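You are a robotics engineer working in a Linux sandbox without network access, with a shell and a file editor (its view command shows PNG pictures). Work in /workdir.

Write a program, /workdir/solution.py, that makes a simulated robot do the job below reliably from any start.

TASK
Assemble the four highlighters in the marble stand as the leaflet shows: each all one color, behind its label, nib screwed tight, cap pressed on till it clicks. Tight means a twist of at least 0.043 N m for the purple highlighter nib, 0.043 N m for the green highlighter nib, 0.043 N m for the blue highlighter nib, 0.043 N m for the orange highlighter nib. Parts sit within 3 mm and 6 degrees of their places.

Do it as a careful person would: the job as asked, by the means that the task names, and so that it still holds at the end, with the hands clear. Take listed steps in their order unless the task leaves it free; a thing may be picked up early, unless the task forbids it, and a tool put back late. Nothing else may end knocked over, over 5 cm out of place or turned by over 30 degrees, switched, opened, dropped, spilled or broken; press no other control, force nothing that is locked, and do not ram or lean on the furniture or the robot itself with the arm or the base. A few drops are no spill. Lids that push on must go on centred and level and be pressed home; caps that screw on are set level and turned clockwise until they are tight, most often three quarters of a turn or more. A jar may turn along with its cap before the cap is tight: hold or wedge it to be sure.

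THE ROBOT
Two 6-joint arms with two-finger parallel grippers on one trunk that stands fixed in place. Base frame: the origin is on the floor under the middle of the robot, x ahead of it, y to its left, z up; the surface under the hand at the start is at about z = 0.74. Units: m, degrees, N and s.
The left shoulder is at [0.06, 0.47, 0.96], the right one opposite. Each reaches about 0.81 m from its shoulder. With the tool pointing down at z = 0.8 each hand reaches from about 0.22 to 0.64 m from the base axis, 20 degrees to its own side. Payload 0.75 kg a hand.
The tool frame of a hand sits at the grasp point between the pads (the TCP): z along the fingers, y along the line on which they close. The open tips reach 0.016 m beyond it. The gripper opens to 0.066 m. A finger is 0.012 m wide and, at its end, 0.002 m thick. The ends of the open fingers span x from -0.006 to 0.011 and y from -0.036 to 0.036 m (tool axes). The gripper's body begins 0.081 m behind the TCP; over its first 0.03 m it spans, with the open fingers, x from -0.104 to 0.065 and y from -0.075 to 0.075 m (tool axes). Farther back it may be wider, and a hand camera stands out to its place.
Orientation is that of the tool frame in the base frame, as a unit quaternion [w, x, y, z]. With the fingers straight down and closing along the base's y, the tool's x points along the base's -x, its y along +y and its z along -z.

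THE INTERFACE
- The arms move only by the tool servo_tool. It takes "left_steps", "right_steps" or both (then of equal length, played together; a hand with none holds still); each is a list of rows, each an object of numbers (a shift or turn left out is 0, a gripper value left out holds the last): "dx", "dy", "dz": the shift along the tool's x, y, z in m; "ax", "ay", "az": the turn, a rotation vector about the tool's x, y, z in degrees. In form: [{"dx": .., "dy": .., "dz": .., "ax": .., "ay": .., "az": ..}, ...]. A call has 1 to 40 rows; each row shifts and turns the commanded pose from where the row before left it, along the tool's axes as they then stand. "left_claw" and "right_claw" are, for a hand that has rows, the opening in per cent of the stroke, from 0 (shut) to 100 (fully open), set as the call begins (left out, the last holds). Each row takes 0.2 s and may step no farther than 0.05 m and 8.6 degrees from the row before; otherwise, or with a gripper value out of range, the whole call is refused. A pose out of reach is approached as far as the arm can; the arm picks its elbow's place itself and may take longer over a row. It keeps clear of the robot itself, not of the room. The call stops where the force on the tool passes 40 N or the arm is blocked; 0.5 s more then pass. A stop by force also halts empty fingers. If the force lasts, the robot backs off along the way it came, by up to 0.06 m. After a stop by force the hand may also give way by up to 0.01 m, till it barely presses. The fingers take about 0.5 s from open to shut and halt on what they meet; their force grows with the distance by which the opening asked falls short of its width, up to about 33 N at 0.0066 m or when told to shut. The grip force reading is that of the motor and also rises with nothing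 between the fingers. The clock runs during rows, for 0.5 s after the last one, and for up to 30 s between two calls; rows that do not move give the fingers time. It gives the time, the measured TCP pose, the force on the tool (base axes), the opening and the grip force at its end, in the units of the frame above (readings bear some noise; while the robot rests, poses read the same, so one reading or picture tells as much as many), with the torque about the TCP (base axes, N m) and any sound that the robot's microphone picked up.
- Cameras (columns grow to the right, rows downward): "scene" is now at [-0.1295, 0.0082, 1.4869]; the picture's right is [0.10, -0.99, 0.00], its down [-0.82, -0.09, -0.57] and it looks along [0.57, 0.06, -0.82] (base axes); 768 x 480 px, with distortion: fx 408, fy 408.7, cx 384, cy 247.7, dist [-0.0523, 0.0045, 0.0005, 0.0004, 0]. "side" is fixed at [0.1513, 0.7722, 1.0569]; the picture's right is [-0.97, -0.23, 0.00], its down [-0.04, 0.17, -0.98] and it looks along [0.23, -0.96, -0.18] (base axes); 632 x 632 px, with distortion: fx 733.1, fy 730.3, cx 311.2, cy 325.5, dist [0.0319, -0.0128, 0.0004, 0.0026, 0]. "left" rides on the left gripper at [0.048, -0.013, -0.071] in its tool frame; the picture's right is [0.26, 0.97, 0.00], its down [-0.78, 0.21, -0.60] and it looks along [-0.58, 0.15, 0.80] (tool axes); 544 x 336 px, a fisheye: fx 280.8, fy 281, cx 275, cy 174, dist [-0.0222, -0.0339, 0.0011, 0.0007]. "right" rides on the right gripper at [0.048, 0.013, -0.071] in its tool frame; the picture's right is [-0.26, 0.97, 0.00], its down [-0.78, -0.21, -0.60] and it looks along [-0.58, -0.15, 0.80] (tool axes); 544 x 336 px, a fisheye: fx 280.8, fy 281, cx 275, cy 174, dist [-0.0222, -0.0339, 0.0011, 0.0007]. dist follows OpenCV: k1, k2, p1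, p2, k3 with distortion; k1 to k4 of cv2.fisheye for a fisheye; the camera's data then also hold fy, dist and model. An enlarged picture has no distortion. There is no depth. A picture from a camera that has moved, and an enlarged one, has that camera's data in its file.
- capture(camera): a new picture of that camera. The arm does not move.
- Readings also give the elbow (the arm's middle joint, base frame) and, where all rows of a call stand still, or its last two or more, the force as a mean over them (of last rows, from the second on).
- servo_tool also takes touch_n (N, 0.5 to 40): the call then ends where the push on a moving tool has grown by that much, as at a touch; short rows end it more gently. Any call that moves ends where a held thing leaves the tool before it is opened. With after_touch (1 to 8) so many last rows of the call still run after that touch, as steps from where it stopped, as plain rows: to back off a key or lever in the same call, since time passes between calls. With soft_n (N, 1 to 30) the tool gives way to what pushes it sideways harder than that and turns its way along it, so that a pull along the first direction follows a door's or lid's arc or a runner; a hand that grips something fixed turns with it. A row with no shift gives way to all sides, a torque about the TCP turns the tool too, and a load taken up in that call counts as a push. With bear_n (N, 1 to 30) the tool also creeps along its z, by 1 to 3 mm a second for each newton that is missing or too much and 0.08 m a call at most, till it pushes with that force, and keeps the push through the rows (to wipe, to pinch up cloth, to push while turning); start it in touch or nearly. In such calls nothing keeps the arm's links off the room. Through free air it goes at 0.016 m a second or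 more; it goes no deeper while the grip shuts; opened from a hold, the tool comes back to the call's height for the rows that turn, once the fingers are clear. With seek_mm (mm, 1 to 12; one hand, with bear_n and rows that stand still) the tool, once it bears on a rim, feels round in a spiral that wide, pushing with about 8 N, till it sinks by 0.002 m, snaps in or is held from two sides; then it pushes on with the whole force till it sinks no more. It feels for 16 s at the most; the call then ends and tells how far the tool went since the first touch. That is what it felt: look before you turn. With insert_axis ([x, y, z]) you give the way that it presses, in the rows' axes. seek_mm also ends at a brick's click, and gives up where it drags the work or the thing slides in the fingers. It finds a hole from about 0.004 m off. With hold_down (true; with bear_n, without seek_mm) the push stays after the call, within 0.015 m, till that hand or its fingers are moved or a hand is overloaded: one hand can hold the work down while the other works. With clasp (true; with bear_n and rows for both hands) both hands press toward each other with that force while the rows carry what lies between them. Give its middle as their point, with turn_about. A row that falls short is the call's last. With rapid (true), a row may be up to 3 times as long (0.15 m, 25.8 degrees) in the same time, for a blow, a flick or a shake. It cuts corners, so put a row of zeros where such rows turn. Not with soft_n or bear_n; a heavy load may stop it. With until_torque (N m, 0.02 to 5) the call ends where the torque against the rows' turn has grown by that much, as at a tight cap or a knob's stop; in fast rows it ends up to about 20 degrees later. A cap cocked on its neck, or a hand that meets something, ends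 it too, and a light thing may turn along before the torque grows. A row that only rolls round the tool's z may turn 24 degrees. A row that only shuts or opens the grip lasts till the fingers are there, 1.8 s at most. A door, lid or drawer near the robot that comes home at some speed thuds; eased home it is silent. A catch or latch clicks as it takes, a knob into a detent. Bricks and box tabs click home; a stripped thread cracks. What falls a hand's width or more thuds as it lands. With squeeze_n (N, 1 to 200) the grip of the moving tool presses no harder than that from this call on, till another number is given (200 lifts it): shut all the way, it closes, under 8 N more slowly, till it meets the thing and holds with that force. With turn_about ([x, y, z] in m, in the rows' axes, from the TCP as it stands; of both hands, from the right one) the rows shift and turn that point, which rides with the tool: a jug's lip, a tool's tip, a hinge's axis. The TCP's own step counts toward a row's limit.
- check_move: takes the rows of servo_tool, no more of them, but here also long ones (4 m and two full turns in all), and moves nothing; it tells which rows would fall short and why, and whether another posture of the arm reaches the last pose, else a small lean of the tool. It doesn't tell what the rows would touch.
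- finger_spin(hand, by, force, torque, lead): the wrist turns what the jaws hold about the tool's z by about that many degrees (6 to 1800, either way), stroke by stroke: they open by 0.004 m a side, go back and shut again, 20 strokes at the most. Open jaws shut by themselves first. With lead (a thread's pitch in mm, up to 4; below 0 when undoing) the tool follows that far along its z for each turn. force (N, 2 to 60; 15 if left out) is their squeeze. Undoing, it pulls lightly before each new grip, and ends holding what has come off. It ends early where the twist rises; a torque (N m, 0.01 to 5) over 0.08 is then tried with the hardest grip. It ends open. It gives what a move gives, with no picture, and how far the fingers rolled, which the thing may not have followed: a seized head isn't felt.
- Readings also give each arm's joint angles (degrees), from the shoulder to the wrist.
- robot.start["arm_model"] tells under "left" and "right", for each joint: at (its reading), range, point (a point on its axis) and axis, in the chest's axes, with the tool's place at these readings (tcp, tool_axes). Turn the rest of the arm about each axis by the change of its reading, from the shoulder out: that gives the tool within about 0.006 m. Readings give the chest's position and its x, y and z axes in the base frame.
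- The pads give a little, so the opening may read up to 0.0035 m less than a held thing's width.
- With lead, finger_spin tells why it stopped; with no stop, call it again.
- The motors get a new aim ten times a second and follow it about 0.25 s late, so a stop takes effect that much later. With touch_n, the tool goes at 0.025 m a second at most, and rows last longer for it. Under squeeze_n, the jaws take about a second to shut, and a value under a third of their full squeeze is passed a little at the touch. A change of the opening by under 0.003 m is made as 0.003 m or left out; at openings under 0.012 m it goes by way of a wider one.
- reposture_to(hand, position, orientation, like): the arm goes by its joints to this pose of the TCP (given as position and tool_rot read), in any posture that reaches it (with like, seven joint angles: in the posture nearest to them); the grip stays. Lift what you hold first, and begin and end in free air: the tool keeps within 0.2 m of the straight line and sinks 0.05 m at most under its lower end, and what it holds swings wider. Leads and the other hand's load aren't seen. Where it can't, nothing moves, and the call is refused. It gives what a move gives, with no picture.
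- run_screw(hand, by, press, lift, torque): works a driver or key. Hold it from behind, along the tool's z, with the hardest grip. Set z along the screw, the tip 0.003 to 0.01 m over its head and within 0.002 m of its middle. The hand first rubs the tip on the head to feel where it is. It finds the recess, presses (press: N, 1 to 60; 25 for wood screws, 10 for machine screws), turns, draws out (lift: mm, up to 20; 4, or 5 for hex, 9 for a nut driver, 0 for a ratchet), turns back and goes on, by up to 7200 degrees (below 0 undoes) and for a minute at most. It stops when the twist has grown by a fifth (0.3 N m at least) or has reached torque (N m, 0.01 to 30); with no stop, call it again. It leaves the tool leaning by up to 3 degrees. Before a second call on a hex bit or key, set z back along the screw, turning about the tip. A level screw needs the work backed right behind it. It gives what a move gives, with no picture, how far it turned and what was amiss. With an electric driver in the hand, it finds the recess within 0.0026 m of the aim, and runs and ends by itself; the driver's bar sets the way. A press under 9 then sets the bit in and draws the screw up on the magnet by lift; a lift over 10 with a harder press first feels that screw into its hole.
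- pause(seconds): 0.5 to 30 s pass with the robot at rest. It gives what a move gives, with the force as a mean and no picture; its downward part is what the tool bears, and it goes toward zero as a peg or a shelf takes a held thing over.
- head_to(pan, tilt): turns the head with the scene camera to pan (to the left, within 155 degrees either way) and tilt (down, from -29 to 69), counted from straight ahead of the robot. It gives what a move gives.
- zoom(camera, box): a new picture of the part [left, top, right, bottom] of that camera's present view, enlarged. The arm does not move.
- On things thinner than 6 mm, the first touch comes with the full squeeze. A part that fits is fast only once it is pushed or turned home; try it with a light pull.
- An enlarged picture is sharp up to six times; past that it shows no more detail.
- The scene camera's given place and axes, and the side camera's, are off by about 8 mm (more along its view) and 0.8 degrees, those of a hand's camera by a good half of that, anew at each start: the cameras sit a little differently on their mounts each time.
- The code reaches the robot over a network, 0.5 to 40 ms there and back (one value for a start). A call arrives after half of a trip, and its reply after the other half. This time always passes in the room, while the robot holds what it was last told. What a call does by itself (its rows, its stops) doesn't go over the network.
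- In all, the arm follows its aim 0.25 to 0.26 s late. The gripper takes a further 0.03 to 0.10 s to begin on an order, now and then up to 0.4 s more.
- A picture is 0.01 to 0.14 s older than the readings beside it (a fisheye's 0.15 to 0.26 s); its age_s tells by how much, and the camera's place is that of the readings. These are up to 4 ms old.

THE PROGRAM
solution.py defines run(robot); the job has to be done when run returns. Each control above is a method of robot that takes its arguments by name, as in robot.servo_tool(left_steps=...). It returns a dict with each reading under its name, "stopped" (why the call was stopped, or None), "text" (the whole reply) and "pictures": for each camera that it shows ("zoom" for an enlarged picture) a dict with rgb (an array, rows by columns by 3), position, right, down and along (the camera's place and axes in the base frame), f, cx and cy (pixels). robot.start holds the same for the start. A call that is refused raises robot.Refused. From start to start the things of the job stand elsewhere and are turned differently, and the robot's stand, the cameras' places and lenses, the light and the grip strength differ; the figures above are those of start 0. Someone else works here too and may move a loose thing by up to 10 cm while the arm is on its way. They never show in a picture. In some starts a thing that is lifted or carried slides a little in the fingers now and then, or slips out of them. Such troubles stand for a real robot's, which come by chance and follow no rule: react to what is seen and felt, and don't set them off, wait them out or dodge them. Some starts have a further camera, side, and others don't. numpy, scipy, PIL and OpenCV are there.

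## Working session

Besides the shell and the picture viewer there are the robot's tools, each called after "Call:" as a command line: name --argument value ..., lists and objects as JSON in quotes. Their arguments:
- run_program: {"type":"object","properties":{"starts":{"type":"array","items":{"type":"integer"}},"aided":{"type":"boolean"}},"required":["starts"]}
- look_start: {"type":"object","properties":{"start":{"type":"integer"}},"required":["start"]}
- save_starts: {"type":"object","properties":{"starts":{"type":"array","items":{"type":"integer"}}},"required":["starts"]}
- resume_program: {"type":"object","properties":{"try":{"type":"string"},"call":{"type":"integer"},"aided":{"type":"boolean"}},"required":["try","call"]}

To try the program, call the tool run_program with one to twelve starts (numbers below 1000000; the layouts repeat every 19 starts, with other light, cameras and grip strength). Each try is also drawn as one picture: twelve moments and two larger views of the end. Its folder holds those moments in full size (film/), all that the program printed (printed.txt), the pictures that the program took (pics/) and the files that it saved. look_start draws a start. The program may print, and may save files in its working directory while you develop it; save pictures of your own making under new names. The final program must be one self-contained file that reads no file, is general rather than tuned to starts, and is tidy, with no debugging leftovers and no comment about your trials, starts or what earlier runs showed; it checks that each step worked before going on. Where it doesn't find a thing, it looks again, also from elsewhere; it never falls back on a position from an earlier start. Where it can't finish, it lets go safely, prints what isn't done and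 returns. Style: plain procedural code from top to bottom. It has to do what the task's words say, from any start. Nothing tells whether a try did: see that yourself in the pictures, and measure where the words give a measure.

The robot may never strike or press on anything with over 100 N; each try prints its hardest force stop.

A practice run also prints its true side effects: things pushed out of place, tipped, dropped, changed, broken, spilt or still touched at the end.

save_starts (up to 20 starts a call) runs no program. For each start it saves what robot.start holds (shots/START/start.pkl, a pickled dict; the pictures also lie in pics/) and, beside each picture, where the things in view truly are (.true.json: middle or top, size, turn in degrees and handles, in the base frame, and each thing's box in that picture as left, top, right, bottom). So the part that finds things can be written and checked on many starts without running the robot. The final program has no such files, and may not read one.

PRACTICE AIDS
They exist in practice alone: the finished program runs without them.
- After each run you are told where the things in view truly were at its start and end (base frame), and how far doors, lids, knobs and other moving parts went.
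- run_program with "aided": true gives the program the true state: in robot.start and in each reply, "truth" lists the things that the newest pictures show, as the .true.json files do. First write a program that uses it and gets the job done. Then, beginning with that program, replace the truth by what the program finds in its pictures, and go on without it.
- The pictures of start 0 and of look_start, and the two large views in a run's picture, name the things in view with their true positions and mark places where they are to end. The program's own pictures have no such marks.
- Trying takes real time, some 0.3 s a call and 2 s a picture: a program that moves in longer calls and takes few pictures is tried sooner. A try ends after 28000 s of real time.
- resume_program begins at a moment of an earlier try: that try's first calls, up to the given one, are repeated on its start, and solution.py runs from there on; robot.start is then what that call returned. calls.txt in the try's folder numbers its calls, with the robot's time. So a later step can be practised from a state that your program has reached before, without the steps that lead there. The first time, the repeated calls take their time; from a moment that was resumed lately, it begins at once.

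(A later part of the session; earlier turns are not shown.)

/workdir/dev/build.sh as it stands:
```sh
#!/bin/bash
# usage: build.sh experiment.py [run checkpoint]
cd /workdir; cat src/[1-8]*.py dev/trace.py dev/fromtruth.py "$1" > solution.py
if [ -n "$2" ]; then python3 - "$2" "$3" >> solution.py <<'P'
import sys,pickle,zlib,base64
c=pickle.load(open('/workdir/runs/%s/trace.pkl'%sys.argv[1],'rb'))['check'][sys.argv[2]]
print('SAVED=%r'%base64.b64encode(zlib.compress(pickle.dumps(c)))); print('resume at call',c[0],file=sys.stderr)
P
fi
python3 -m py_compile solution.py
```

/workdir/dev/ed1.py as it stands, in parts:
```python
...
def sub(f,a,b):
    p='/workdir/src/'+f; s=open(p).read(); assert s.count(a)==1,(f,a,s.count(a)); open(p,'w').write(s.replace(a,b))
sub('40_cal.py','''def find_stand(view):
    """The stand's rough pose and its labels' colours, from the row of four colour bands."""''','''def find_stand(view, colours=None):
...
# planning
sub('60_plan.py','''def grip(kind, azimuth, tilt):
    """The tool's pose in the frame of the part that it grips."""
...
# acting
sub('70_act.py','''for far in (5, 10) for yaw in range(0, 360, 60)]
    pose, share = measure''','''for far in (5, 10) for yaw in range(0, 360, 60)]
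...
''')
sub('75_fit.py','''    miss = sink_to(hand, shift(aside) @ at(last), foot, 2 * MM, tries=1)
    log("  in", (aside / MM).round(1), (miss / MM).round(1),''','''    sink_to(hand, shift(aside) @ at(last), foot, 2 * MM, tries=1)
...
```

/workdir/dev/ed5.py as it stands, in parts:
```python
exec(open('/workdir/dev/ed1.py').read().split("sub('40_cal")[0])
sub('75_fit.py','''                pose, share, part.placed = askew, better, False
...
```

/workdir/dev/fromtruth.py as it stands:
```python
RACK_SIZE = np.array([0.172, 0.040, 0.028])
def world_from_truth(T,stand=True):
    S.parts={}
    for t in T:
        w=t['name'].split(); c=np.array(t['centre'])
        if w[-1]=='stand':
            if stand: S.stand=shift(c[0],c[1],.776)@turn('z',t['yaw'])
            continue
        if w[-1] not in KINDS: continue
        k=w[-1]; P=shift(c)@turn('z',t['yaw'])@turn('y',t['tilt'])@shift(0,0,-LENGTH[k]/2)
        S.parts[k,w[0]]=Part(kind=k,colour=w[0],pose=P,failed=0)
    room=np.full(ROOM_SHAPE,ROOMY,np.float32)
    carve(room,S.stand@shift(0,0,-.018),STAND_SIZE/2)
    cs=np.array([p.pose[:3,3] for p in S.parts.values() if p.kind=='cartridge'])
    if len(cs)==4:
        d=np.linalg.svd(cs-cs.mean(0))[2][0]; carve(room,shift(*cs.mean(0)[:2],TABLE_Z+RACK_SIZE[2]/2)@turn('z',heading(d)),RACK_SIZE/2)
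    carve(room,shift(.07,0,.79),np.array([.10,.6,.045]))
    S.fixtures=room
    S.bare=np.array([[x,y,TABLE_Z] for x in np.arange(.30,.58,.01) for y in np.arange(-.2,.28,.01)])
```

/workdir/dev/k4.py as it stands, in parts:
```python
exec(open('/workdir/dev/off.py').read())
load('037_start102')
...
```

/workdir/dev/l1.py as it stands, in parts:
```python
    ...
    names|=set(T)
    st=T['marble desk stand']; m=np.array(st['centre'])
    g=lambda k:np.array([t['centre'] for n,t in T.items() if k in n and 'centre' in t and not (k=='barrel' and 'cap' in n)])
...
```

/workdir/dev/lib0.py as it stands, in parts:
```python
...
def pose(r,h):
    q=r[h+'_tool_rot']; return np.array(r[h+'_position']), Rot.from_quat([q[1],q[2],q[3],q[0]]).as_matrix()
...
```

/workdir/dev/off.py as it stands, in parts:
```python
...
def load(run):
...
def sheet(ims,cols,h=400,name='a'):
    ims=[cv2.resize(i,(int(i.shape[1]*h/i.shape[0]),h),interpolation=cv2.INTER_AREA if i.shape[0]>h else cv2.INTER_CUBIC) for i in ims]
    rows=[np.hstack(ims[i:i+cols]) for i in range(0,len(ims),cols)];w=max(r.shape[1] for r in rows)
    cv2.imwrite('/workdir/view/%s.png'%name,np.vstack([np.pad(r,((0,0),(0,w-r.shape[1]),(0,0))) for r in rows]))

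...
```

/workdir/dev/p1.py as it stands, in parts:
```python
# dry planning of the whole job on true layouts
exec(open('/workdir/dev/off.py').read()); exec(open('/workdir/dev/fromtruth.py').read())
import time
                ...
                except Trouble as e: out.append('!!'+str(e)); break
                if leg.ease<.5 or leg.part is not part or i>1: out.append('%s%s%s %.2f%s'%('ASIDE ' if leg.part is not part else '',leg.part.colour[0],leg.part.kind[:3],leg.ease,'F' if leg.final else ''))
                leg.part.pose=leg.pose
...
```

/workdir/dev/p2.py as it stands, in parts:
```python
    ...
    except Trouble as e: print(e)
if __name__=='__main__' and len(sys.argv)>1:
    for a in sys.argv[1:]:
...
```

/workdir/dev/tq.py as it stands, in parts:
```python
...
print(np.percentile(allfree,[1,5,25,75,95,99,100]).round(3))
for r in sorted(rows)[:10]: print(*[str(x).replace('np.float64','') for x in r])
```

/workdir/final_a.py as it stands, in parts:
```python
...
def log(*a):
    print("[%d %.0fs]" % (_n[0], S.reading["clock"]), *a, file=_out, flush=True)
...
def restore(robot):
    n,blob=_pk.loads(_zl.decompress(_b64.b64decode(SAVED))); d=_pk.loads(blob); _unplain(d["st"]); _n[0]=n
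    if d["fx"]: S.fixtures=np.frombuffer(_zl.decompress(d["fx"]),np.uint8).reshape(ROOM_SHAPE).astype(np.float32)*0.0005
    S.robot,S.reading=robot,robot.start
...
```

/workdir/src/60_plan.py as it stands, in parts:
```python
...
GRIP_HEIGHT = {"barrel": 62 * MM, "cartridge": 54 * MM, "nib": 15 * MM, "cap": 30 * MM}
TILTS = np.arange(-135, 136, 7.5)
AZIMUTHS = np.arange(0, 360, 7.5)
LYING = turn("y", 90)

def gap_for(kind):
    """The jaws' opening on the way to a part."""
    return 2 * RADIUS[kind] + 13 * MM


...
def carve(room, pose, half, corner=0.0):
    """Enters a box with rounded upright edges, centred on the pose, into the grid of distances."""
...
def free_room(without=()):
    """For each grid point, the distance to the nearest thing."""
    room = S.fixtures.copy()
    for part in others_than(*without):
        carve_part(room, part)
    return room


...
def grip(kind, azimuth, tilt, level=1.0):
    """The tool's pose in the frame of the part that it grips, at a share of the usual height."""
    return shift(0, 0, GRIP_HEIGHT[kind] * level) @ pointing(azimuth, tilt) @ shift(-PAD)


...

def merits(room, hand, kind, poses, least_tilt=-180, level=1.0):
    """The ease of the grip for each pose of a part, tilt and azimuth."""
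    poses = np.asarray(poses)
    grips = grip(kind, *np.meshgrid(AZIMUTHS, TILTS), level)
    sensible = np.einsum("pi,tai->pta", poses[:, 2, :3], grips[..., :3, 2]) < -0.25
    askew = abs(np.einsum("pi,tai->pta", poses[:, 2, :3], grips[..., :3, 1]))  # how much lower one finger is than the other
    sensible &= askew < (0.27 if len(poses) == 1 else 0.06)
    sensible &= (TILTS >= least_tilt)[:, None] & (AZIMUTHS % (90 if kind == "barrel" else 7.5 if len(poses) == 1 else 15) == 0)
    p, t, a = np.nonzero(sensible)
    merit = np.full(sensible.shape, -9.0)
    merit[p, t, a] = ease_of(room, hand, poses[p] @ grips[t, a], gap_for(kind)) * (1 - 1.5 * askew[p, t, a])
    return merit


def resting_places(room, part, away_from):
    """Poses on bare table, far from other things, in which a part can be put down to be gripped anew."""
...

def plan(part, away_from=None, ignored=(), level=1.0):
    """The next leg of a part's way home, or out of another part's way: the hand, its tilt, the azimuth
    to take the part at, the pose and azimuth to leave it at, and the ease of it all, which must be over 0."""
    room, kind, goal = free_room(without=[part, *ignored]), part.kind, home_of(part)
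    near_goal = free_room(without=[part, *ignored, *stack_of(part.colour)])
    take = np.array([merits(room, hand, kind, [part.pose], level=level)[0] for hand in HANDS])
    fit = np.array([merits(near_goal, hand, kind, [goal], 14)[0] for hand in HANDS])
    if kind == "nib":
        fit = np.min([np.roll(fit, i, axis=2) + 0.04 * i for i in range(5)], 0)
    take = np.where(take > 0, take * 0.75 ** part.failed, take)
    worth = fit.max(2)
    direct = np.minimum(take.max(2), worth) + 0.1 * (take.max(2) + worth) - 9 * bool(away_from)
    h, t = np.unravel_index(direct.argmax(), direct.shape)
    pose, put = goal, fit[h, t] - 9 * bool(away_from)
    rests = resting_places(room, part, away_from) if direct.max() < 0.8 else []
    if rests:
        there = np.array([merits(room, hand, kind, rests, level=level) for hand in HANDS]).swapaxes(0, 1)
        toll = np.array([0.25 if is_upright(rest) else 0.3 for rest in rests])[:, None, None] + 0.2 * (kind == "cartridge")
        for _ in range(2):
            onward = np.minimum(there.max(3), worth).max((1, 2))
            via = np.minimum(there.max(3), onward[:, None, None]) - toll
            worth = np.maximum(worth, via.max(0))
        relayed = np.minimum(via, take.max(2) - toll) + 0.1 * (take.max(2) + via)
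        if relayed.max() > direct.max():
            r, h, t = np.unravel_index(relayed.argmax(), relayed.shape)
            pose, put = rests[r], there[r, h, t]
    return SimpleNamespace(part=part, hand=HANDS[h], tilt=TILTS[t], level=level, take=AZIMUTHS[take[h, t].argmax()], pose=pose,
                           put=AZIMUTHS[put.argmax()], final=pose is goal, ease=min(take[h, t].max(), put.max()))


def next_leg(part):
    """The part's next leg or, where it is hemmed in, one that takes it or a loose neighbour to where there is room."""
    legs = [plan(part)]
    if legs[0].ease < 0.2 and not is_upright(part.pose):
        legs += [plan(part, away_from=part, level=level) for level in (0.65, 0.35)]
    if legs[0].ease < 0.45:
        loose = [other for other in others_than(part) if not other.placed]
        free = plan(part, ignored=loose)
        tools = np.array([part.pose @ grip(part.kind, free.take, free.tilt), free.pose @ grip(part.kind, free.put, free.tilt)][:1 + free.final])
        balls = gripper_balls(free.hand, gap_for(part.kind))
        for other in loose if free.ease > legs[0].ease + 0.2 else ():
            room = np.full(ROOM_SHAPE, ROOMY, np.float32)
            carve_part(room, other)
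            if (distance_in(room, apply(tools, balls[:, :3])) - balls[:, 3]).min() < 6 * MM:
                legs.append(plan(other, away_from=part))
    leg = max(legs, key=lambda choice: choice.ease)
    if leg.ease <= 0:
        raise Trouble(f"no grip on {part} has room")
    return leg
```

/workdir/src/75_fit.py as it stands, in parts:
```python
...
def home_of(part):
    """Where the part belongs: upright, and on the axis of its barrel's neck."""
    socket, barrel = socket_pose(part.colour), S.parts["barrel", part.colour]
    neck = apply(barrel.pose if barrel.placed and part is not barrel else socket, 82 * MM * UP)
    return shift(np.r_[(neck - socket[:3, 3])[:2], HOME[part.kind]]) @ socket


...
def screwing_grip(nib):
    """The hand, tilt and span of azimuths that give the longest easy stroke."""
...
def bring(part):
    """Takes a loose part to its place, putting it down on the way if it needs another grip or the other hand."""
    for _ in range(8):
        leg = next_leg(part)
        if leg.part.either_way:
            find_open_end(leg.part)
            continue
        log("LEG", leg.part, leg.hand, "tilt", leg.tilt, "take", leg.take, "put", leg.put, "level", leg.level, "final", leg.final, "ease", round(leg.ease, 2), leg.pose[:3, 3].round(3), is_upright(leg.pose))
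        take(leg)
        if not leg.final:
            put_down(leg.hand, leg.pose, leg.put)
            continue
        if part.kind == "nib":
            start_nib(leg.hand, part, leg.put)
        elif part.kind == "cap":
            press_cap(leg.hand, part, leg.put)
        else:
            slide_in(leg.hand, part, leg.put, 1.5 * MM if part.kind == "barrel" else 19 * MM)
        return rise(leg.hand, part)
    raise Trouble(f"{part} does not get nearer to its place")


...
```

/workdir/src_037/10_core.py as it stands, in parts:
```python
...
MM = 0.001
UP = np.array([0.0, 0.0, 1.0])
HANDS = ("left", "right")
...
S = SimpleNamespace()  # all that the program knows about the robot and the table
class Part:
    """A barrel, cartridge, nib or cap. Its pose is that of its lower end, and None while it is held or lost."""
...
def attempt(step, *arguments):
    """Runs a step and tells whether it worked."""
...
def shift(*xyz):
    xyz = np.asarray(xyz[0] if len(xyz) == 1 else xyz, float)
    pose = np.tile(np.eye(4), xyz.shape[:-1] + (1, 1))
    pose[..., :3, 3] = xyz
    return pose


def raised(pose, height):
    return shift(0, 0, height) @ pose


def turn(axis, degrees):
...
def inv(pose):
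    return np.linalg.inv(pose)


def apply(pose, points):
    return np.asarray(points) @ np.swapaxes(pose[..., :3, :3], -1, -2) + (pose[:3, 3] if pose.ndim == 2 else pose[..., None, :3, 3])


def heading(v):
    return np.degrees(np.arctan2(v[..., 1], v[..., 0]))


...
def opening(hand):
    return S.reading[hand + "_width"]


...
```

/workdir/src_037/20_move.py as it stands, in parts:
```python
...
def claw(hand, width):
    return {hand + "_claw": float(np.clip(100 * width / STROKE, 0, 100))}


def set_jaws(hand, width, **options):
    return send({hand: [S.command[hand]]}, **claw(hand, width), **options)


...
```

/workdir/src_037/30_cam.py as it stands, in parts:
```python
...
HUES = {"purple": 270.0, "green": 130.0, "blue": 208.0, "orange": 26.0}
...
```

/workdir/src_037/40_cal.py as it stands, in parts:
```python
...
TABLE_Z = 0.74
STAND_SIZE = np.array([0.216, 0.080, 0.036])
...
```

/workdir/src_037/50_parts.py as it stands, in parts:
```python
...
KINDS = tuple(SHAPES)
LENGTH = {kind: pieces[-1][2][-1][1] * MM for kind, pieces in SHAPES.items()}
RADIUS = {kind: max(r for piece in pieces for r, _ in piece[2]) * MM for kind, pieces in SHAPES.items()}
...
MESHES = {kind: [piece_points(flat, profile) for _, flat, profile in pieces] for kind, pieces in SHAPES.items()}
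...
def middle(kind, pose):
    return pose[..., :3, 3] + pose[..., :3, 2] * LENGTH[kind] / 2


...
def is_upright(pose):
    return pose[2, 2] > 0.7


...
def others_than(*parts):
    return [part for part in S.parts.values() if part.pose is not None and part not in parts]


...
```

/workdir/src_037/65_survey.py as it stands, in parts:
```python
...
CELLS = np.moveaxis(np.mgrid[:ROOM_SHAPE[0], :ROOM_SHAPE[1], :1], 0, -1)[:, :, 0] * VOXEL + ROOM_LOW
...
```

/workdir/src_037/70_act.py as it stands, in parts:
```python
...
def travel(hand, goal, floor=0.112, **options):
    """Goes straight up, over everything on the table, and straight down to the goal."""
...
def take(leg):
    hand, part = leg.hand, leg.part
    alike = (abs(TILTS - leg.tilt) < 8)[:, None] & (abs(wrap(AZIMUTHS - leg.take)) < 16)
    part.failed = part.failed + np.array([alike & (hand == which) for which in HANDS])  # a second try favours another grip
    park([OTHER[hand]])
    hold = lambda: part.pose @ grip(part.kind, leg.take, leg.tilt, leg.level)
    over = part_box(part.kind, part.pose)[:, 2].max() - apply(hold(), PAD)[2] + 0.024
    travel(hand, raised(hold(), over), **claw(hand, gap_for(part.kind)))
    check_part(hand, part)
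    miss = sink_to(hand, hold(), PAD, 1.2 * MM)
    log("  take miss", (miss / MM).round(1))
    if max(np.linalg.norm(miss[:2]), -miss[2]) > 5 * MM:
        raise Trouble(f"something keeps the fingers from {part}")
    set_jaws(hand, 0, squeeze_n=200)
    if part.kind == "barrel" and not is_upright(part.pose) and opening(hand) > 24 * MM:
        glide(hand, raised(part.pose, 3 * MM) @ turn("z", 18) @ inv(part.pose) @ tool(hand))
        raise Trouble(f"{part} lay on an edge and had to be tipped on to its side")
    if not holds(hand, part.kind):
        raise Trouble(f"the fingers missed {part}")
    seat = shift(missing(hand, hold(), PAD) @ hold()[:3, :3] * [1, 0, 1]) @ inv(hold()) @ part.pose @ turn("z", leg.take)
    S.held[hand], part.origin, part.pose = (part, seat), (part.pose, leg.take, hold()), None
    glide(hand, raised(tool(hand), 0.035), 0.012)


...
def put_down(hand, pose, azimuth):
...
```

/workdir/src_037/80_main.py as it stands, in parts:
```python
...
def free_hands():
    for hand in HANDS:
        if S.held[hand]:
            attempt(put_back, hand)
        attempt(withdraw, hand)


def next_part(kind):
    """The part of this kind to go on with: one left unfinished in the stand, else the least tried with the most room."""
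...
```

```bash
cd /workdir && cat > dev/p5.py <<'E'
# dry planning of the whole job on random layouts
exec(open('/workdir/dev/off.py').read()); exec(open('/workdir/dev/fromtruth.py').read())
import time
S.offset={h:np.zeros(6) for h in HANDS}; S.labels=list(HUES)
def boxd(P,half,p): return np.linalg.norm(np.maximum(abs(apply(inv(P),np.r_[p[:2],0])[:2])-half[:2],0))
def layout(seed):
    r=np.random.default_rng(seed); U=r.uniform
    while True:
        sx,sy,yaw=U(.43,.58),U(-.05,.16),-90+r.normal()*13+180*(U()<.2); St=shift(sx,sy,0)@turn('z',yaw)
        R=shift(sx+U(-.17,-.09),sy+U(-.08,.11),0)@turn('z',-90+r.normal()*8)
        if R[0,3]>.3 and min(boxd(St,STAND_SIZE/2,p) for p in apply(R,[[x,y,0] for x in np.linspace(-.086,.086,9) for y in (-.02,.02)]))>.02: break
    T=[dict(name='marble desk stand',centre=[sx,sy,.758],yaw=yaw)]; pts=[]
    for c,x in zip(('green','orange','purple','blue'),(.063,.021,-.021,-.063)): T.append(dict(name=c+' ink cartridge',centre=apply(R,[x,0,.782]),yaw=0,tilt=0))
    for k,(y0,y1),pl in (('barrel',(-.1,.29),0),('nib',(-.26,-.07),.35),('cap',(-.32,-.15),.2)):
        for c in HUES:
            while True:
                p=np.array([U(.28,.62 if k!='barrel' else .58),sy+U(y0,y1)]); ly=U()<pl; rad=LENGTH[k]/2 if ly else RADIUS[k]*(1.3 if k=='barrel' else 1)
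                if min(boxd(St,STAND_SIZE/2,p),boxd(R,RACK_SIZE/2,p))>rad+.018 and all(np.linalg.norm(p-q)>rad+s+.02 for q,s in pts): break
            pts.append((p,rad)); T.append(dict(name=c+' x '+k,centre=np.r_[p,TABLE_Z+(RADIUS[k] if ly else LENGTH[k]/2)],yaw=U(0,360),tilt=90*ly))
    return T
def setup(s):
    world_from_truth(layout(s)); x=S.stand[:3,3]; carve(S.fixtures,shift(.72,x[1],.78),np.array([.06,.25,.04]))
    S.bare=np.array([[a,b,TABLE_Z] for a in np.arange(.28,.60,.01) for b in x[1]+np.arange(-.3,.28,.01)])
if __name__=='__main__':
  for s in range(int(sys.argv[1]),int(sys.argv[2])):
    setup(s); out=[]; t0=time.time(); x=S.stand[:3,3]
    for kind in KINDS:
        while part:=next_part(kind):
            ok=False
            for i in range(8):
                try: leg=next_leg(part)
                except Trouble as e: out.append('!!'+str(e)); break
                if leg.ease<.4 or i>2: out.append('%s%s%s %.2f%s'%('ASIDE ' if leg.part is not part else '',leg.part.colour[0],leg.part.kind[:3],leg.ease,'F' if leg.final else ''))
                leg.part.pose=leg.pose
                if leg.final: ok=True; break
            if not ok and part.attempts<1: part.attempts+=1; continue
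            if not ok: out.append('FAILED')
            part.pose=home_of(part); part.placed=part.done=True
            if kind=='nib':
                try: g=screwing_grip(part); out+=['screw%s'%str(g[1:])] if g[2]-g[3]<31 or g[1]>40 else []
                except Trouble as e: out.append('!!'+str(e))
    print(s,x[:2].round(2),round(heading(S.stand[:3,0])),'%.0fs'%(time.time()-t0),'; '.join(out).replace('np.float64',''),flush=True)
E
(OMP_NUM_THREADS=1 timeout 560 python3 dev/p5.py 0 45 > /tmp/p5_a.txt 2>&1 &); OMP_NUM_THREADS=1 timeout 560 python3 dev/p5.py 100 145 > /tmp/p5_b.txt 2>&1; sleep 5; cat /tmp/p5_[ab].txt | cut -c1-260
```

```text
0 [0.53 0.01] 98 8s 
1 [0.51 0.15] -86 8s 
2 [0.47 0.01] 85 7s 
3 [0.54 0.15] -84 11s !!no grip on the green nib has room; !!no grip on the green nib has room; FAILED
4 [0.46 0.13] -87 8s 
5 [0.55 0.12] -93 8s 
6 [0.48 0.09] 109 10s bnib 0.37
7 [0.52 0.14] -94 9s 
8 [0.48 0.16] -108 8s 
9 [0.56 0.01] -112 8s screw((45.0), (112.5), (60.0))
10 [ 0.57 -0.01] 80 10s gnib 0.24F
11 [0.45 0.15] -114 9s 
12 [0.47 0.15] 100 8s 
13 [0.56 0.13] -78 9s onib 0.35F; screw((37.5), (30.0), (0.0))
14 [0.55 0.03] -110 8s screw((37.5), (90.0), (60.0))
15 [0.53 0.12] 71 8s 
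16 [0.52 0.04] -76 7s 
17 [ 0.56 -0.02] -97 8s screw((45.0), (172.5), (112.5))
18 [ 0.57 -0.04] -76 7s 
19 [0.49 0.14] 95 7s 
20 [0.47 0.05] -72 6s 
21 [0.55 0.08] 67 8s 
22 [ 0.48 -0.01] -107 7s 
23 [0.53 0.08] 89 8s 
24 [0.48 0.04] -105 7s 
25 [0.45 0.06] -75 7s 
26 [0.46 0.07] -79 6s 
27 [0.46 0.01] -107 6s 
28 [0.56 0.14] 87 7s 
29 [ 0.49 -0.05] -99 6s 
30 [0.47 0.04] -103 7s 
31 [ 0.57 -0.04] -82 7s screw((45.0), (157.5), (90.0))
32 [0.45 0.07] -90 6s 
33 [0.5  0.07] -82 7s 
34 [0.56 0.06] -98 7s screw((30.0), (75.0), (45.0))
35 [0.48 0.05] -75 7s 
36 [0.46 0.03] -93 7s onib 0.40F
37 [0.54 0.09] -107 9s 
38 [0.5 0. ] -80 6s 
39 [0.51 0.06] -88 7s 
40 [0.54 0.1 ] 80 7s 
41 [0.57 0.11] -90 8s 
42 [0.55 0.04] -80 7s screw((45.0), (150.0), (97.5))
43 [ 0.53 -0.04] -98 6s 
44 [0.48 0.09] -97 7s 
100 [0.56 0.08] 100 8s 
101 [0.57 0.03] -82 10s screw((30.0), (45.0), (15.0)); screw((45.0), (150.0), (97.5))
102 [0.45 0.07] -78 8s bnib 0.24
103 [ 0.48 -0.  ] -82 6s 
104 [0.56 0.1 ] 82 9s 
105 [0.53 0.16] -64 9s onib 0.34
106 [ 0.58 -0.04] 96 7s screw((45.0), (255.0), (187.5))
107 [0.53 0.05] -91 9s 
108 [0.56 0.08] -64 16s screw((45.0), (52.5), (15.0)); !!no grip on the purple nib has room; !!no grip on the purple nib has room; FAILED
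109 [0.51 0.13] -90 7s 
110 [0.57 0.06] -74 9s bbar 0.05F; screw((45.0), (135.0), (90.0))
111 [ 0.45 -0.01] -88 7s 
112 [ 0.48 -0.  ] 93 7s 
113 [ 0.44 -0.02] -91 7s 
114 [ 0.54 -0.02] -102 7s 
115 [0.54 0.08] -99 9s 
116 [0.46 0.13] -77 9s gnib 0.18
117 [ 0.56 -0.02] -108 8s screw((45.0), (97.5), (37.5))
118 [0.57 0.15] -88 7s 
119 [0.57 0.1 ] 79 7s 
120 [ 0.56 -0.04] -90 7s 
121 [0.52 0.01] -87 7s 
122 [ 0.55 -0.01] -90 8s 
123 [ 0.53 -0.04] 107 7s 
124 [0.55 0.12] -104 9s 
125 [0.56 0.05] 87 9s 
126 [0.57 0.06] -90 10s screw((45.0), (165.0), (97.5))
127 [0.55 0.01] -99 9s screw((37.5), (90.0), (60.0)); bnib 0.37F
128 [0.53 0.05] -101 7s 
129 [ 0.49 -0.  ] -94 6s 
130 [ 0.5  -0.03] -100 7s 
131 [0.53 0.08] 82 7s 
132 [ 0.52 -0.01] -91 7s 
133 [0.58 0.06] -104 8s screw((37.5), (90.0), (60.0))
134 [0.58 0.06] -85 10s screw((30.0), (45.0), (15.0)); screw((45.0), (157.5), (97.5))
135 [0.51 0.01] -92 10s !!no grip on the blue nib has room; !!no grip on the blue nib has room; FAILED; screw((22.5), (150.0), (120.0))
136 [ 0.46 -0.01] -85 7s 
137 [0.56 0.01] -98 9s screw((37.5), (90.0), (60.0))
138 [0.52 0.11] -108 12s !!no grip on the purple nib has room; !!no grip on the purple nib has room; FAILED
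139 [0.49 0.07] 87 8s 
140 [0.53 0.08] -105 8s 
141 [0.54 0.16] 90 8s 
142 [ 0.43 -0.03] -93 6s 
143 [0.49 0.16] -89 9s !!no grip on the blue nib has room; !!no grip on the blue nib has room; FAILED
144 [ 0.55 -0.04] 87 6s 
```

```bash
cd /workdir && cat > dev/p6.py <<'E'
import sys; A=sys.argv[1:]; __name__='x'
exec(open('/workdir/dev/p5.py').read())
ims=[]
for a in A:
    s,c=a.split(':'); setup(int(s))
    for p in S.parts.values():
        if p.kind in ('barrel','cartridge'): p.pose=home_of(p); p.placed=p.done=True
    part=S.parts['nib',c]
    im=np.full((400,600,3),255,np.uint8); px=lambda p:np.round(np.c_[300-(p[:,1]-S.stand[1,3]+.05)*900,400-(p[:,0]-.25)*900]).astype(np.int32)
    m=(S.fixtures[:,:,2]<1e-3); 
    for u,v in px(CELLS[m]): cv2.circle(im,(int(u),int(v)),2,(150,150,150),-1)
    for p in others_than():
        for mesh in MESHES[p.kind]: cv2.fillConvexPoly(im,cv2.convexHull(px(apply(p.pose,mesh))),(0,0,255) if p is part else (0,0,0) if p.kind=='nib' else (200,100,0))
    cv2.putText(im,a,(4,20),0,.7,(0,0,0),2); ims.append(im)
    room=free_room(without=[part]); 
    print(a,part.pose[:3,3].round(3),part.pose[:3,2].round(2),'take',[merits(room,h,'nib',[part.pose]).max().round(2) for h in HANDS],'free',[merits(S.fixtures,h,'nib',[part.pose]).max().round(2) for h in HANDS],'plan',round(plan(part).ease,2),'alone',round(plan(part,ignored=[o for o in others_than(part) if not o.placed]).ease,2),[round(plan(part,away_from=part,level=l).ease,2) for l in (1,.65,.35)])
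sheet(ims,3,400)
E
python3 dev/p6.py 3:green 108:purple 135:blue 138:purple 143:blue 116:green
```

```text
3:green [0.608 0.009 0.74 ] [0. 0. 1.] take [np.float64(-1.03), np.float64(-0.75)] free [np.float64(-0.27), np.float64(-0.75)] plan -1.03 alone -1.03 [np.float64(-0.75), np.float64(-1.05), np.float64(-1.06)]
108:purple [ 0.586 -0.078  0.749] [ 0.45 -0.89  0.  ] take [np.float64(-5.51), np.float64(-5.51)] free [np.float64(-5.51), np.float64(-5.51)] plan -5.51 alone -5.51 [np.float64(-5.51), np.float64(-5.51), np.float64(-5.51)]
135:blue [ 0.613 -0.086  0.749] [ 0.19 -0.98  0.  ] take [np.float64(-5.51), np.float64(-5.51)] free [np.float64(-5.51), np.float64(-5.51)] plan -5.51 alone -5.51 [np.float64(-5.51), np.float64(-5.51), np.float64(-5.51)]
138:purple [0.576 0.02  0.749] [0.51 0.86 0.  ] take [np.float64(-5.51), np.float64(-5.51)] free [np.float64(-5.51), np.float64(-5.51)] plan -5.51 alone -5.51 [np.float64(-5.51), np.float64(-0.01), np.float64(-0.01)]
143:blue [0.603 0.014 0.74 ] [0. 0. 1.] take [np.float64(-0.48), np.float64(-0.75)] free [np.float64(-0.11), np.float64(-0.75)] plan -0.48 alone -0.48 [np.float64(-0.48), np.float64(-0.76), np.float64(-0.97)]
116:green [ 0.594 -0.024  0.749] [-0.01 -1.    0.  ] take [np.float64(-5.51), np.float64(0.18)] free [np.float64(-5.51), np.float64(0.18)] plan 0.18 alone 0.18 [np.float64(0.18), np.float64(0.03), np.float64(-5.51)]
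```

View /workdir/view/a.png

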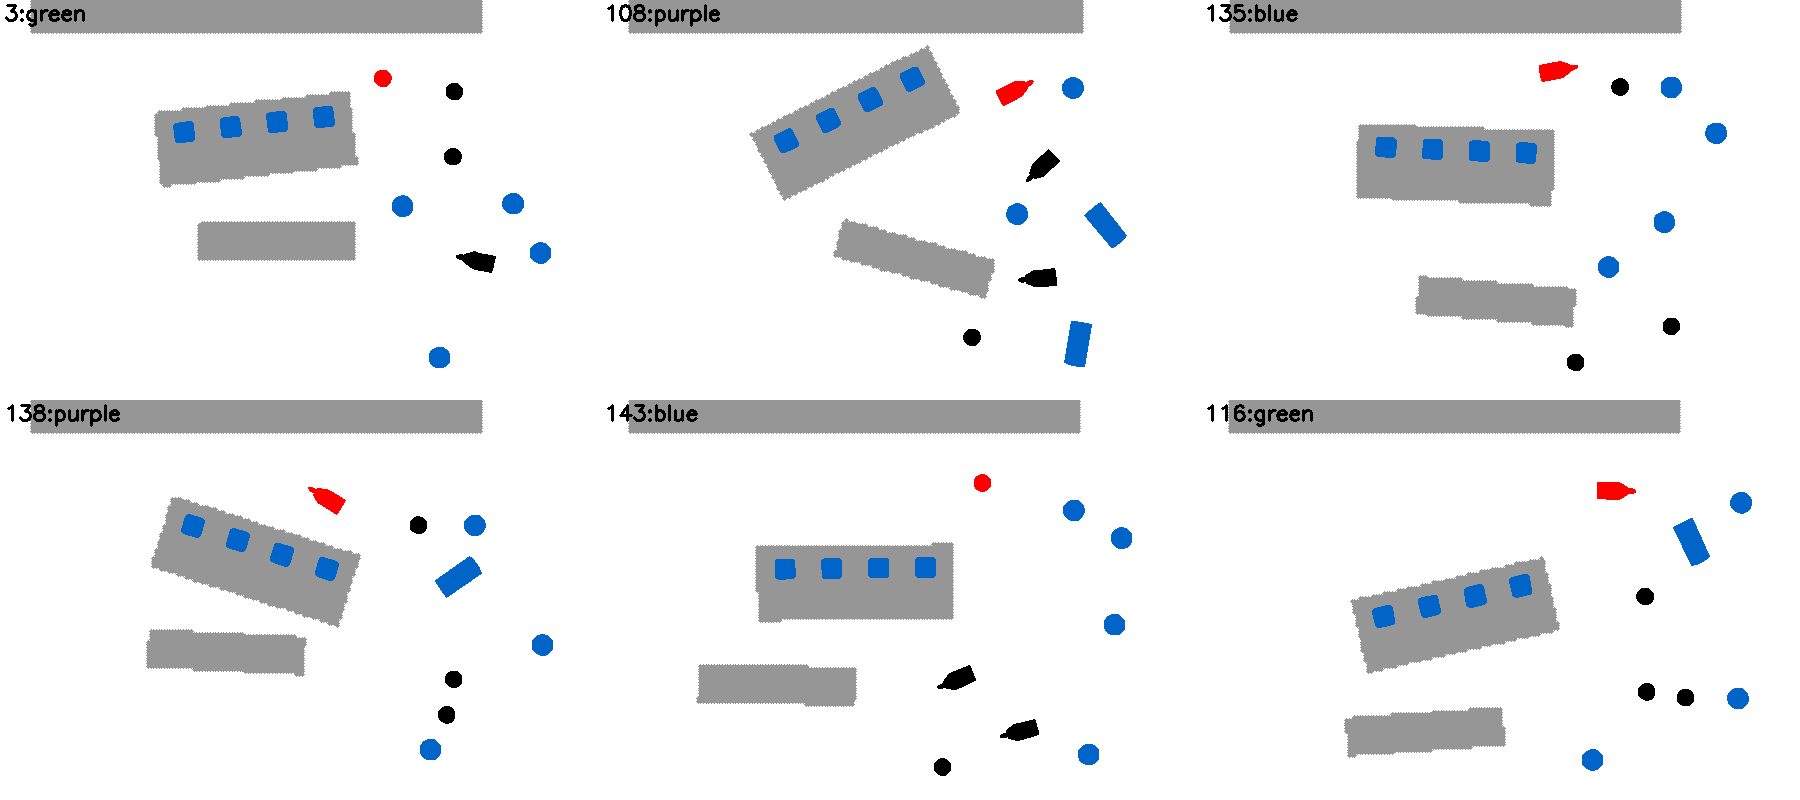

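```bash
cd /workdir && cat > dev/p7.py <<'E'
# real layouts, jittered, with nibs and caps laid down anew: which have no grip at all?
import sys; A=sys.argv[1:]; __name__='x'
exec(open('/workdir/dev/p5.py').read())
tot=collections.Counter() if 0 else {}
for s in map(int,A):
    T={}
    for f in glob.glob('/workdir/shots/%d/pics/*.true.json'%s):
        for t in json.load(open(f))['things']: T[t['name']]=t
    world_from_truth(T.values()); x=S.stand[:3,3]; carve(S.fixtures,shift(.74,x[1],.78),np.array([.06,.25,.04]))
    for p in S.parts.values():
        if p.kind in ('barrel','cartridge'): p.pose=home_of(p); p.placed=True
    room=free_room(without=[p for p in S.parts.values() if not p.placed]); r=np.random.default_rng(s); row=[]
    for p in S.parts.values():
        if p.placed: continue
        m=middle(p.kind,p.pose); bad=[0,0]
        for i in range(24):
            c=shift(m[0]+r.normal()*.012,m[1]+r.normal()*.012,TABLE_Z)
            for j,P in enumerate((c, c@shift(0,0,RADIUS[p.kind])@turn('z',i*15)@LYING@shift(0,0,-LENGTH[p.kind]/2))):
                bad[j]+=max(merits(room,h,p.kind,[P],level=l).max() for h in HANDS for l in ((1,.65) if j else (1,)))<.1
        if sum(bad): row.append('%s %s up %d lying %d'%(p.kind,m[:2].round(2),*bad))
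    print(s,'; '.join(row),flush=True)
E
(OMP_NUM_THREADS=1 timeout 560 python3 dev/p7.py 0 1 2 3 4 5 6 7 8 > /tmp/p5_a.txt 2>&1 &); OMP_NUM_THREADS=1 timeout 560 python3 dev/p7.py 9 10 11 12 13 14 15 16 17 18 > /tmp/p5_b.txt 2>&1; sleep 3; cat /tmp/p5_[ab].txt | cut -c1-260
```

```text
0 nib [ 0.4  -0.14] up 0 lying 1
1 nib [ 0.33 -0.07] up 0 lying 2
2 nib [ 0.49 -0.1 ] up 0 lying 1
3 
4 nib [ 0.61 -0.1 ] up 0 lying 5
5 
6 cap [ 0.62 -0.13] up 0 lying 2; nib [ 0.6  -0.04] up 0 lying 10; nib [0.6  0.01] up 5 lying 16
7 
8 nib [ 0.46 -0.13] up 0 lying 4
9 
10 
11 
12 
13 nib [ 0.36 -0.22] up 0 lying 1
14 nib [ 0.57 -0.08] up 0 lying 10
15 
16 
17 nib [ 0.54 -0.17] up 0 lying 1; nib [ 0.42 -0.08] up 0 lying 2
18 
```

```bash
cd /workdir && cat > dev/ed6.py <<'E'
exec(open('/workdir/dev/ed1.py').read().split("sub('40_cal")[0])
sub('60_plan.py','''def gap_for(kind):
    """The jaws' opening on the way to a part."""
    return 2 * RADIUS[kind] + 13 * MM
''','''def gap_for(kind, skew=0):
    """The jaws' opening on the way to a part, which may lie skew to them by so many degrees."""
    return 2 * RADIUS[kind] + (13 + 0.6 * abs(skew)) * MM


def skewed(part, skew):
    """A part's pose, turned round the upright through the place where it is gripped."""
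    pivot = shift(apply(part.pose, GRIP_HEIGHT[part.kind] * UP))
    return pivot @ turn("z", skew) @ inv(pivot) @ part.pose
''')
sub('60_plan.py','''least_tilt=-180, level=1.0):''','''least_tilt=-180, level=1.0, skew=0):''')
sub('60_plan.py','''grips[t, a], gap_for(kind))''','''grips[t, a], gap_for(kind, skew))''')
sub('60_plan.py','''ignored=(), level=1.0):''','''ignored=(), level=1.0, skew=0):''')
sub('60_plan.py','''merits(room, hand, kind, [part.pose], level=level)[0]''','''merits(room, hand, kind, [skewed(part, skew)], level=level, skew=skew)[0]''')
sub('60_plan.py','''tilt=TILTS[t], level=level, take=AZIMUTHS[take[h, t].argmax()], pose=pose,
                           put=''','''tilt=TILTS[t], level=level, skew=skew, take=AZIMUTHS[take[h, t].argmax()],
                           pose=pose, put=''')
sub('60_plan.py','''        legs += [plan(part, away_from=part, level=level) for level in (0.65, 0.35)]
''','''        legs += [plan(part, away_from=part, level=level) for level in (0.65, 0.35)]
''')
sub('60_plan.py','''    leg = max(legs, key=lambda choice: choice.ease)
''','''    for skew in (15, 30, 45) if not is_upright(part.pose) else ():
        if max(leg.ease for leg in legs) < 0.2:
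            legs += [plan(part, away_from=part, skew=way * skew) for way in (-1, 1)]
    leg = max(legs, key=lambda choice: choice.ease)
''')
sub('70_act.py','''    hold = lambda: part.pose @ grip(part.kind, leg.take, leg.tilt, leg.level)
''','''    hold = lambda: skewed(part, leg.skew) @ grip(part.kind, leg.take, leg.tilt, leg.level)
''')
sub('70_act.py','''    travel(hand, raised(hold(), over), **claw(hand, gap_for(part.kind)))
''','''    travel(hand, raised(hold(), over), **claw(hand, gap_for(part.kind, leg.skew)))
''')
sub('70_act.py','''    set_jaws(hand, 0, squeeze_n=200)
    if part.kind == "barrel"''','''    if leg.skew:  # a few light pinches swing the part into line with the fingers
        for width in (0, 2 * RADIUS[part.kind] + 7 * MM) * 2:
            set_jaws(hand, width, squeeze_n=6)
            log("  pinch", opening(hand))
        part.pose, leg.skew = skewed(part, leg.skew), 0
    set_jaws(hand, 0, squeeze_n=200)
    if part.kind == "barrel"''')
sub('75_fit.py','''"level", leg.level,''','''"level", leg.level, "skew", leg.skew,''')
E
python3 dev/ed6.py
cat > dev/p8.py <<'E'
import sys; A=sys.argv[1:]; __name__='x'
exec(open('/workdir/dev/p5.py').read())
for s in map(int,A):
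    T={}
    for f in glob.glob('/workdir/shots/%d/pics/*.true.json'%s):
        for t in json.load(open(f))['things']: T[t['name']]=t
    world_from_truth(T.values()); x=S.stand[:3,3]; carve(S.fixtures,shift(.74,x[1],.78),np.array([.06,.25,.04]))
    for p in S.parts.values():
        if p.kind in ('barrel','cartridge'): p.pose=home_of(p); p.placed=True
    room=free_room(without=[p for p in S.parts.values() if not p.placed]); r=np.random.default_rng(s); row=[]
    for p in S.parts.values():
        if p.placed: continue
        m=middle(p.kind,p.pose); need=[]
        for i in range(24):
            c=shift(m[0]+r.normal()*.012,m[1]+r.normal()*.012,TABLE_Z)
            q=Part(p.kind,p.colour,c@shift(0,0,RADIUS[p.kind])@turn('z',i*15)@LYING@shift(0,0,-LENGTH[p.kind]/2))
            if max(merits(room,h,p.kind,[q.pose],level=l).max() for h in HANDS for l in (1,.65))<.1:
                for k in (15,30,45,60,99):
                    if k==99 or max(merits(room,h,p.kind,[skewed(q,w*k)],skew=min(k,45)).max() for h in HANDS for w in (-1,1))>.1: need.append(k); break
        if need: row.append('%s %s %s'%(p.kind,m[:2].round(2),sorted(need)))
    print(s,'; '.join(row),flush=True)
E
OMP_NUM_THREADS=1 timeout 560 python3 dev/p8.py 0 1 2 4 6 8 13 14 17
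```

```text
0 nib [ 0.4  -0.14] [60]
1 nib [ 0.33 -0.07] [45, 45]
2 nib [ 0.49 -0.1 ] [99]
4 nib [ 0.61 -0.1 ] [15, 15, 30, 30, 30]
6 cap [ 0.62 -0.13] [15, 15]; nib [ 0.6  -0.04] [15, 15, 15, 15, 30, 30, 45, 45, 45, 60]; nib [0.6  0.01] [15, 15, 30, 45, 45, 60, 99, 99, 99, 99, 99, 99, 99, 99, 99, 99]
8 nib [ 0.46 -0.13] [15, 15, 60, 99]
13 nib [ 0.36 -0.22] [30]
14 nib [ 0.57 -0.08] [15, 15, 15, 15, 15, 15, 15, 30, 30, 45]
17 nib [ 0.54 -0.17] [30]; nib [ 0.42 -0.08] [60, 99]
```

```bash
cd /workdir && cat dev/trace.py dev/e11.py dev/e3.py
```

```text
# ---- development tracing
import pickle as _pk, time as _time, atexit as _ae
np.set_printoptions(precision=4, suppress=True, linewidth=220)
_out = open("log.txt", "w"); _T = dict(calls=[], views=[], keep={}); _t0 = _time.time(); _n = [0]
def log(*a):
    print("[%d %.0fs]" % (_n[0], S.reading["clock"]), *a, file=_out, flush=True)
_call0, _look0 = call, look
def call(name, **k):
    _n[0] += 1
    r = _call0(name, **k)
    if "left_position" in r:
        extra = [l for l in r["text"].split("\n") if l.split(":")[0] not in r and "allow a turn" not in l]
        if extra or r["stopped"]: log("TEXT", name, r["stopped"], extra)
        _T["calls"].append((_n[0], name, k, {a: b for a, b in r.items() if a not in ("pictures", "text", "truth")}, dict(S.command), 0))
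    if "truth" in r: _T["truth"] = r["truth"]
    return r
def look(camera, points, *a, **k):
    v = _look0(camera, points, *a, **k); v.n = _n[0]
    _T["views"].append({**{a: b for a, b in vars(v).items() if a not in ("maps", "rgb")}, "widths": {h: opening(h) for h in HANDS}, "tools": {h: tool(h) for h in HANDS}})
    return v
def state():
    return {a: b for a, b in vars(S).items() if a not in ("robot", "reading", "lens")} | {"lens": {n: {**l, "rgb": np.zeros(l["rgb"].shape[:2] + (0,))} for n, l in S.lens.items()}}
def dump():
    _T["state"] = state()
    _pk.dump(_T, open("trace.pkl", "wb")); log("real time", round(_time.time() - _t0))
def run(robot):
    try: main(robot)
    except Exception:
        import traceback; traceback.print_exc(file=_out); print('ERROR, see log')
    finally: dump()
import copy as _cp, zlib as _zl, base64 as _b64
def checkpoint(name):
    st=state(); st.pop("fixtures",None)
    fx=_zl.compress(np.round(S.fixtures/0.0005).astype(np.uint8).tobytes()) if hasattr(S,"fixtures") else None
    _T.setdefault("check",{})[name]=(_n[0],_pk.dumps(dict(st=_plain(st),fx=fx))); log("CHECKPOINT",name,_n[0])
def _plain(st):
    st=dict(st); P=st.get("parts",{})
    st["held"]={h:(v and ((v[0].kind,v[0].colour),v[1])) for h,v in st["held"].items()}
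    st["parts"]={k:dict(vars(p)) for k,p in P.items()}
    return st
def _unplain(st):
    for k,v in st.items(): setattr(S,k,v)
    S.parts={k:Part(**d) for k,d in st["parts"].items()}
    S.held={h:(v and (S.parts[v[0]],v[1])) for h,v in st["held"].items()}
def restore(robot):
    n,blob=_pk.loads(_zl.decompress(_b64.b64decode(SAVED))); d=_pk.loads(blob); _unplain(d["st"]); _n[0]=n
    if d["fx"]: S.fixtures=np.frombuffer(_zl.decompress(d["fx"]),np.uint8).reshape(ROOM_SHAPE).astype(np.float32)*0.0005
    S.robot,S.reading=robot,robot.start
def dump():
    st=state(); st.pop("fixtures",None); _T["state"]=_plain(st)
    _pk.dump(_T, open("trace.pkl", "wb")); log("real time", round(_time.time() - _t0))
def tr(*names):
    call("capture",camera="scene")
    return [(t["name"],t["centre"],t["yaw"],t["tilt"]) for t in _T.get("truth",[]) if any(all(w in t["name"] for w in n.split()) for n in names)]

_fit0=fit_part
def fit_part(views,part,pose,frame,spread,others=(),held=False):
    r=_fit0(views,part,pose,frame,spread,others,held)
    _T.setdefault("fits",[]).append(dict(n=[v.n for v in views],kind=part.kind,colour=part.colour,start=pose,frame=frame,spread=spread,held=held,pose=r[0],share=r[1],others=[dict(kind=o.kind,colour=o.colour,pose=o.pose) for o in others]))
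    return r
def main(robot):
    begin(robot)
    for h in HANDS:
        swing_to({h: park_pose(h)})
        s=SIDE[h]
        q=np.array([60*s,30,45,0,40,0.])
        swing_to({h: forward(h,q)})
        for j2 in (55,62,64,66,67,68,69,70,71,72):
            q[1]=j2
            try:
                swing_to({h: forward(h,q)})
            except Trouble as e: log('trouble',e)
            log(h,j2,inverse(h,S.command[h]).round(1),read_joints(h).round(1),S.reading[h+'_contact_force'],tool(h)[:3,3])
MAXT = 24
_rng=np.random.default_rng()
_send0,_take0,_hover0=send,take,hover
_arm={}; _dropped=set(); _hov=[0,int(_rng.integers(2,16))]
def take(leg):
    _take0(leg)
    if str(leg.part) not in _dropped and _rng.random()<P_DROP:
        _dropped.add(str(leg.part)); _arm[leg.hand]=float(_rng.choice([0.0,_rng.uniform(0.1,0.9),_rng.uniform(0.1,0.9),1.0]))
def send(commands,**o):
    for hand in commands:
        if hand in _arm and S.held[hand]:
            f=_arm.pop(hand); poses=commands[hand]; n=int(round(f*len(poses)))
            if n: _send0({hand:poses[:n]+poses[n-1:n]*2})
            log("DROP",S.held[hand][0],round(f,2),(tool(hand)@S.held[hand][1])[:3,3].round(3))
            _send0({hand:[S.command[hand]]*6},**claw(hand,opening(hand)+0.012)); raise Trouble("dropped")
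    return _send0(commands,**o)
def hover(hand,part,azimuth):
    _hov[0]+=1
    if _hov[0]==_hov[1]:
        a=_rng.uniform(100,260); d=_rng.uniform(0.02,0.07)
        st=shift(d*np.cos(np.radians(a)),d*np.sin(np.radians(a)),0)@S.stand@turn("z",_rng.uniform(-5,5)); log("FAKEMOVE",part,round(a),round(d,3))
        for p in others_than():
            if p.placed: p.pose=st@inv(S.stand)@p.pose
        S.stand=st
    return _hover0(hand,part,azimuth)
P_DROP=0.2
def main(robot): do_job(robot)
```

```bash
cd /workdir && cat > dev/e12.py <<'E'
def main(robot):
    restore(robot)
    lying=[p for p in others_than() if not is_upright(p.pose)]
    for rnd,sk in enumerate((30,45,-45,-30)):
        for p in lying:
            legs=[plan(p,away_from=p,skew=w*sk) for w in (1,-1)]; leg=legs[0] if legs[0].ease>.3 else legs[1]
            log("LEG",p,leg.hand,"tilt",leg.tilt,"take",leg.take,"skew",leg.skew,round(leg.ease,2))
            if leg.ease<=0: continue
            def one():
                old=p.pose; take(leg)
                room=free_room(without=[p]); cands=[r for r in resting_places(room,Part(p.kind,p.colour,old),None) if not is_upright(r)]
                m=merits(room,leg.hand,p.kind,cands)[:,list(TILTS).index(leg.tilt)]; m=np.minimum(m,.8)+np.random.default_rng().uniform(0,.1,m.shape); i,a=np.unravel_index(m.argmax(),m.shape)
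                put_down(leg.hand,cands[i],AZIMUTHS[a])
            if not attempt(one):
                p.attempts+=1; free_hands(); attempt(survey,0)
                if p.pose is None: return
E
dev/build.sh dev/e12.py 039_start121 survey
```

```text
resume at call 63
```

Call:
resume_program --try "039_start121" --call 63

```text
start 121: the program ran to its end; ended at 733 s after 364 calls; force stops 0; side effects: none; picture: runs/040_start121/film.png
truly, at the start (base frame, m): marble desk stand middle [0.493, 0.135, 0.758], turned 78.0 degrees; purple highlighter barrel middle [0.459, 0.365, 0.783], turned -84.0 degrees; purple ink cartridge middle [0.37, 0.119, 0.782], turned -83.0 degrees; green highlighter barrel middle [0.39, 0.287, 0.783], turned -65.0 degrees; green ink cartridge middle [0.381, 0.035, 0.782], turned -83.0 degrees; blue highlighter barrel middle [0.392, 0.221, 0.783], turned -166.0 degrees; blue ink cartridge middle [0.365, 0.16, 0.782], turned -83.0 degrees; orange highlighter barrel middle [0.295, 0.224, 0.783], turned 69.0 degrees; orange ink cartridge middle [0.375, 0.077, 0.782], turned -83.0 degrees; purple highlighter nib middle [0.448, -0.024, 0.761], turned -61.0 degrees; purple barrel cap middle [0.581, -0.173, 0.764], turned -88.0 degrees; green highlighter nib middle [0.408, -0.07, 0.749], turned -80.0 degrees; green barrel cap middle [0.339, -0.135, 0.751], turned -4.0 degrees; blue highlighter nib middle [0.517, -0.021, 0.749], turned -177.0 degrees; blue barrel cap middle [0.509, -0.179, 0.751], turned 10.0 degrees; orange highlighter nib middle [0.416, -0.119, 0.761], turned -81.0 degrees
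truly, at the end (base frame, m): marble desk stand middle [0.493, 0.135, 0.758], turned 78.0 degrees; purple highlighter barrel middle [0.459, 0.365, 0.783], turned -84.0 degrees; purple ink cartridge middle [0.37, 0.119, 0.782], turned -83.0 degrees; green highlighter barrel middle [0.39, 0.287, 0.783], turned -65.0 degrees; green ink cartridge middle [0.381, 0.035, 0.782], turned -83.0 degrees; blue highlighter barrel middle [0.392, 0.221, 0.783], turned -166.0 degrees; blue ink cartridge middle [0.365, 0.16, 0.782], turned -83.0 degrees; orange highlighter barrel middle [0.295, 0.224, 0.783], turned 69.0 degrees; orange ink cartridge middle [0.375, 0.077, 0.782], turned -83.0 degrees; purple highlighter nib middle [0.448, -0.024, 0.761], turned -61.0 degrees; purple barrel cap middle [0.581, -0.173, 0.764], turned -88.0 degrees; green highlighter nib middle [0.402, -0.065, 0.749], turned 29.0 degrees; green barrel cap middle [0.347, -0.097, 0.751], turned 149.0 degrees; blue highlighter nib middle [0.33, -0.163, 0.749], turned -131.0 degrees; blue barrel cap middle [0.296, 0.037, 0.751], turned 130.0 degrees; orange highlighter nib middle [0.416, -0.119, 0.761], turned -81.0 degrees
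Trouble: the fingers missed the green nib
Trouble: the fingers missed the blue nib
Trouble: the blue cap does not sit in the fingers as it should
Trouble: the blue cap does not sit in the fingers as it should
```

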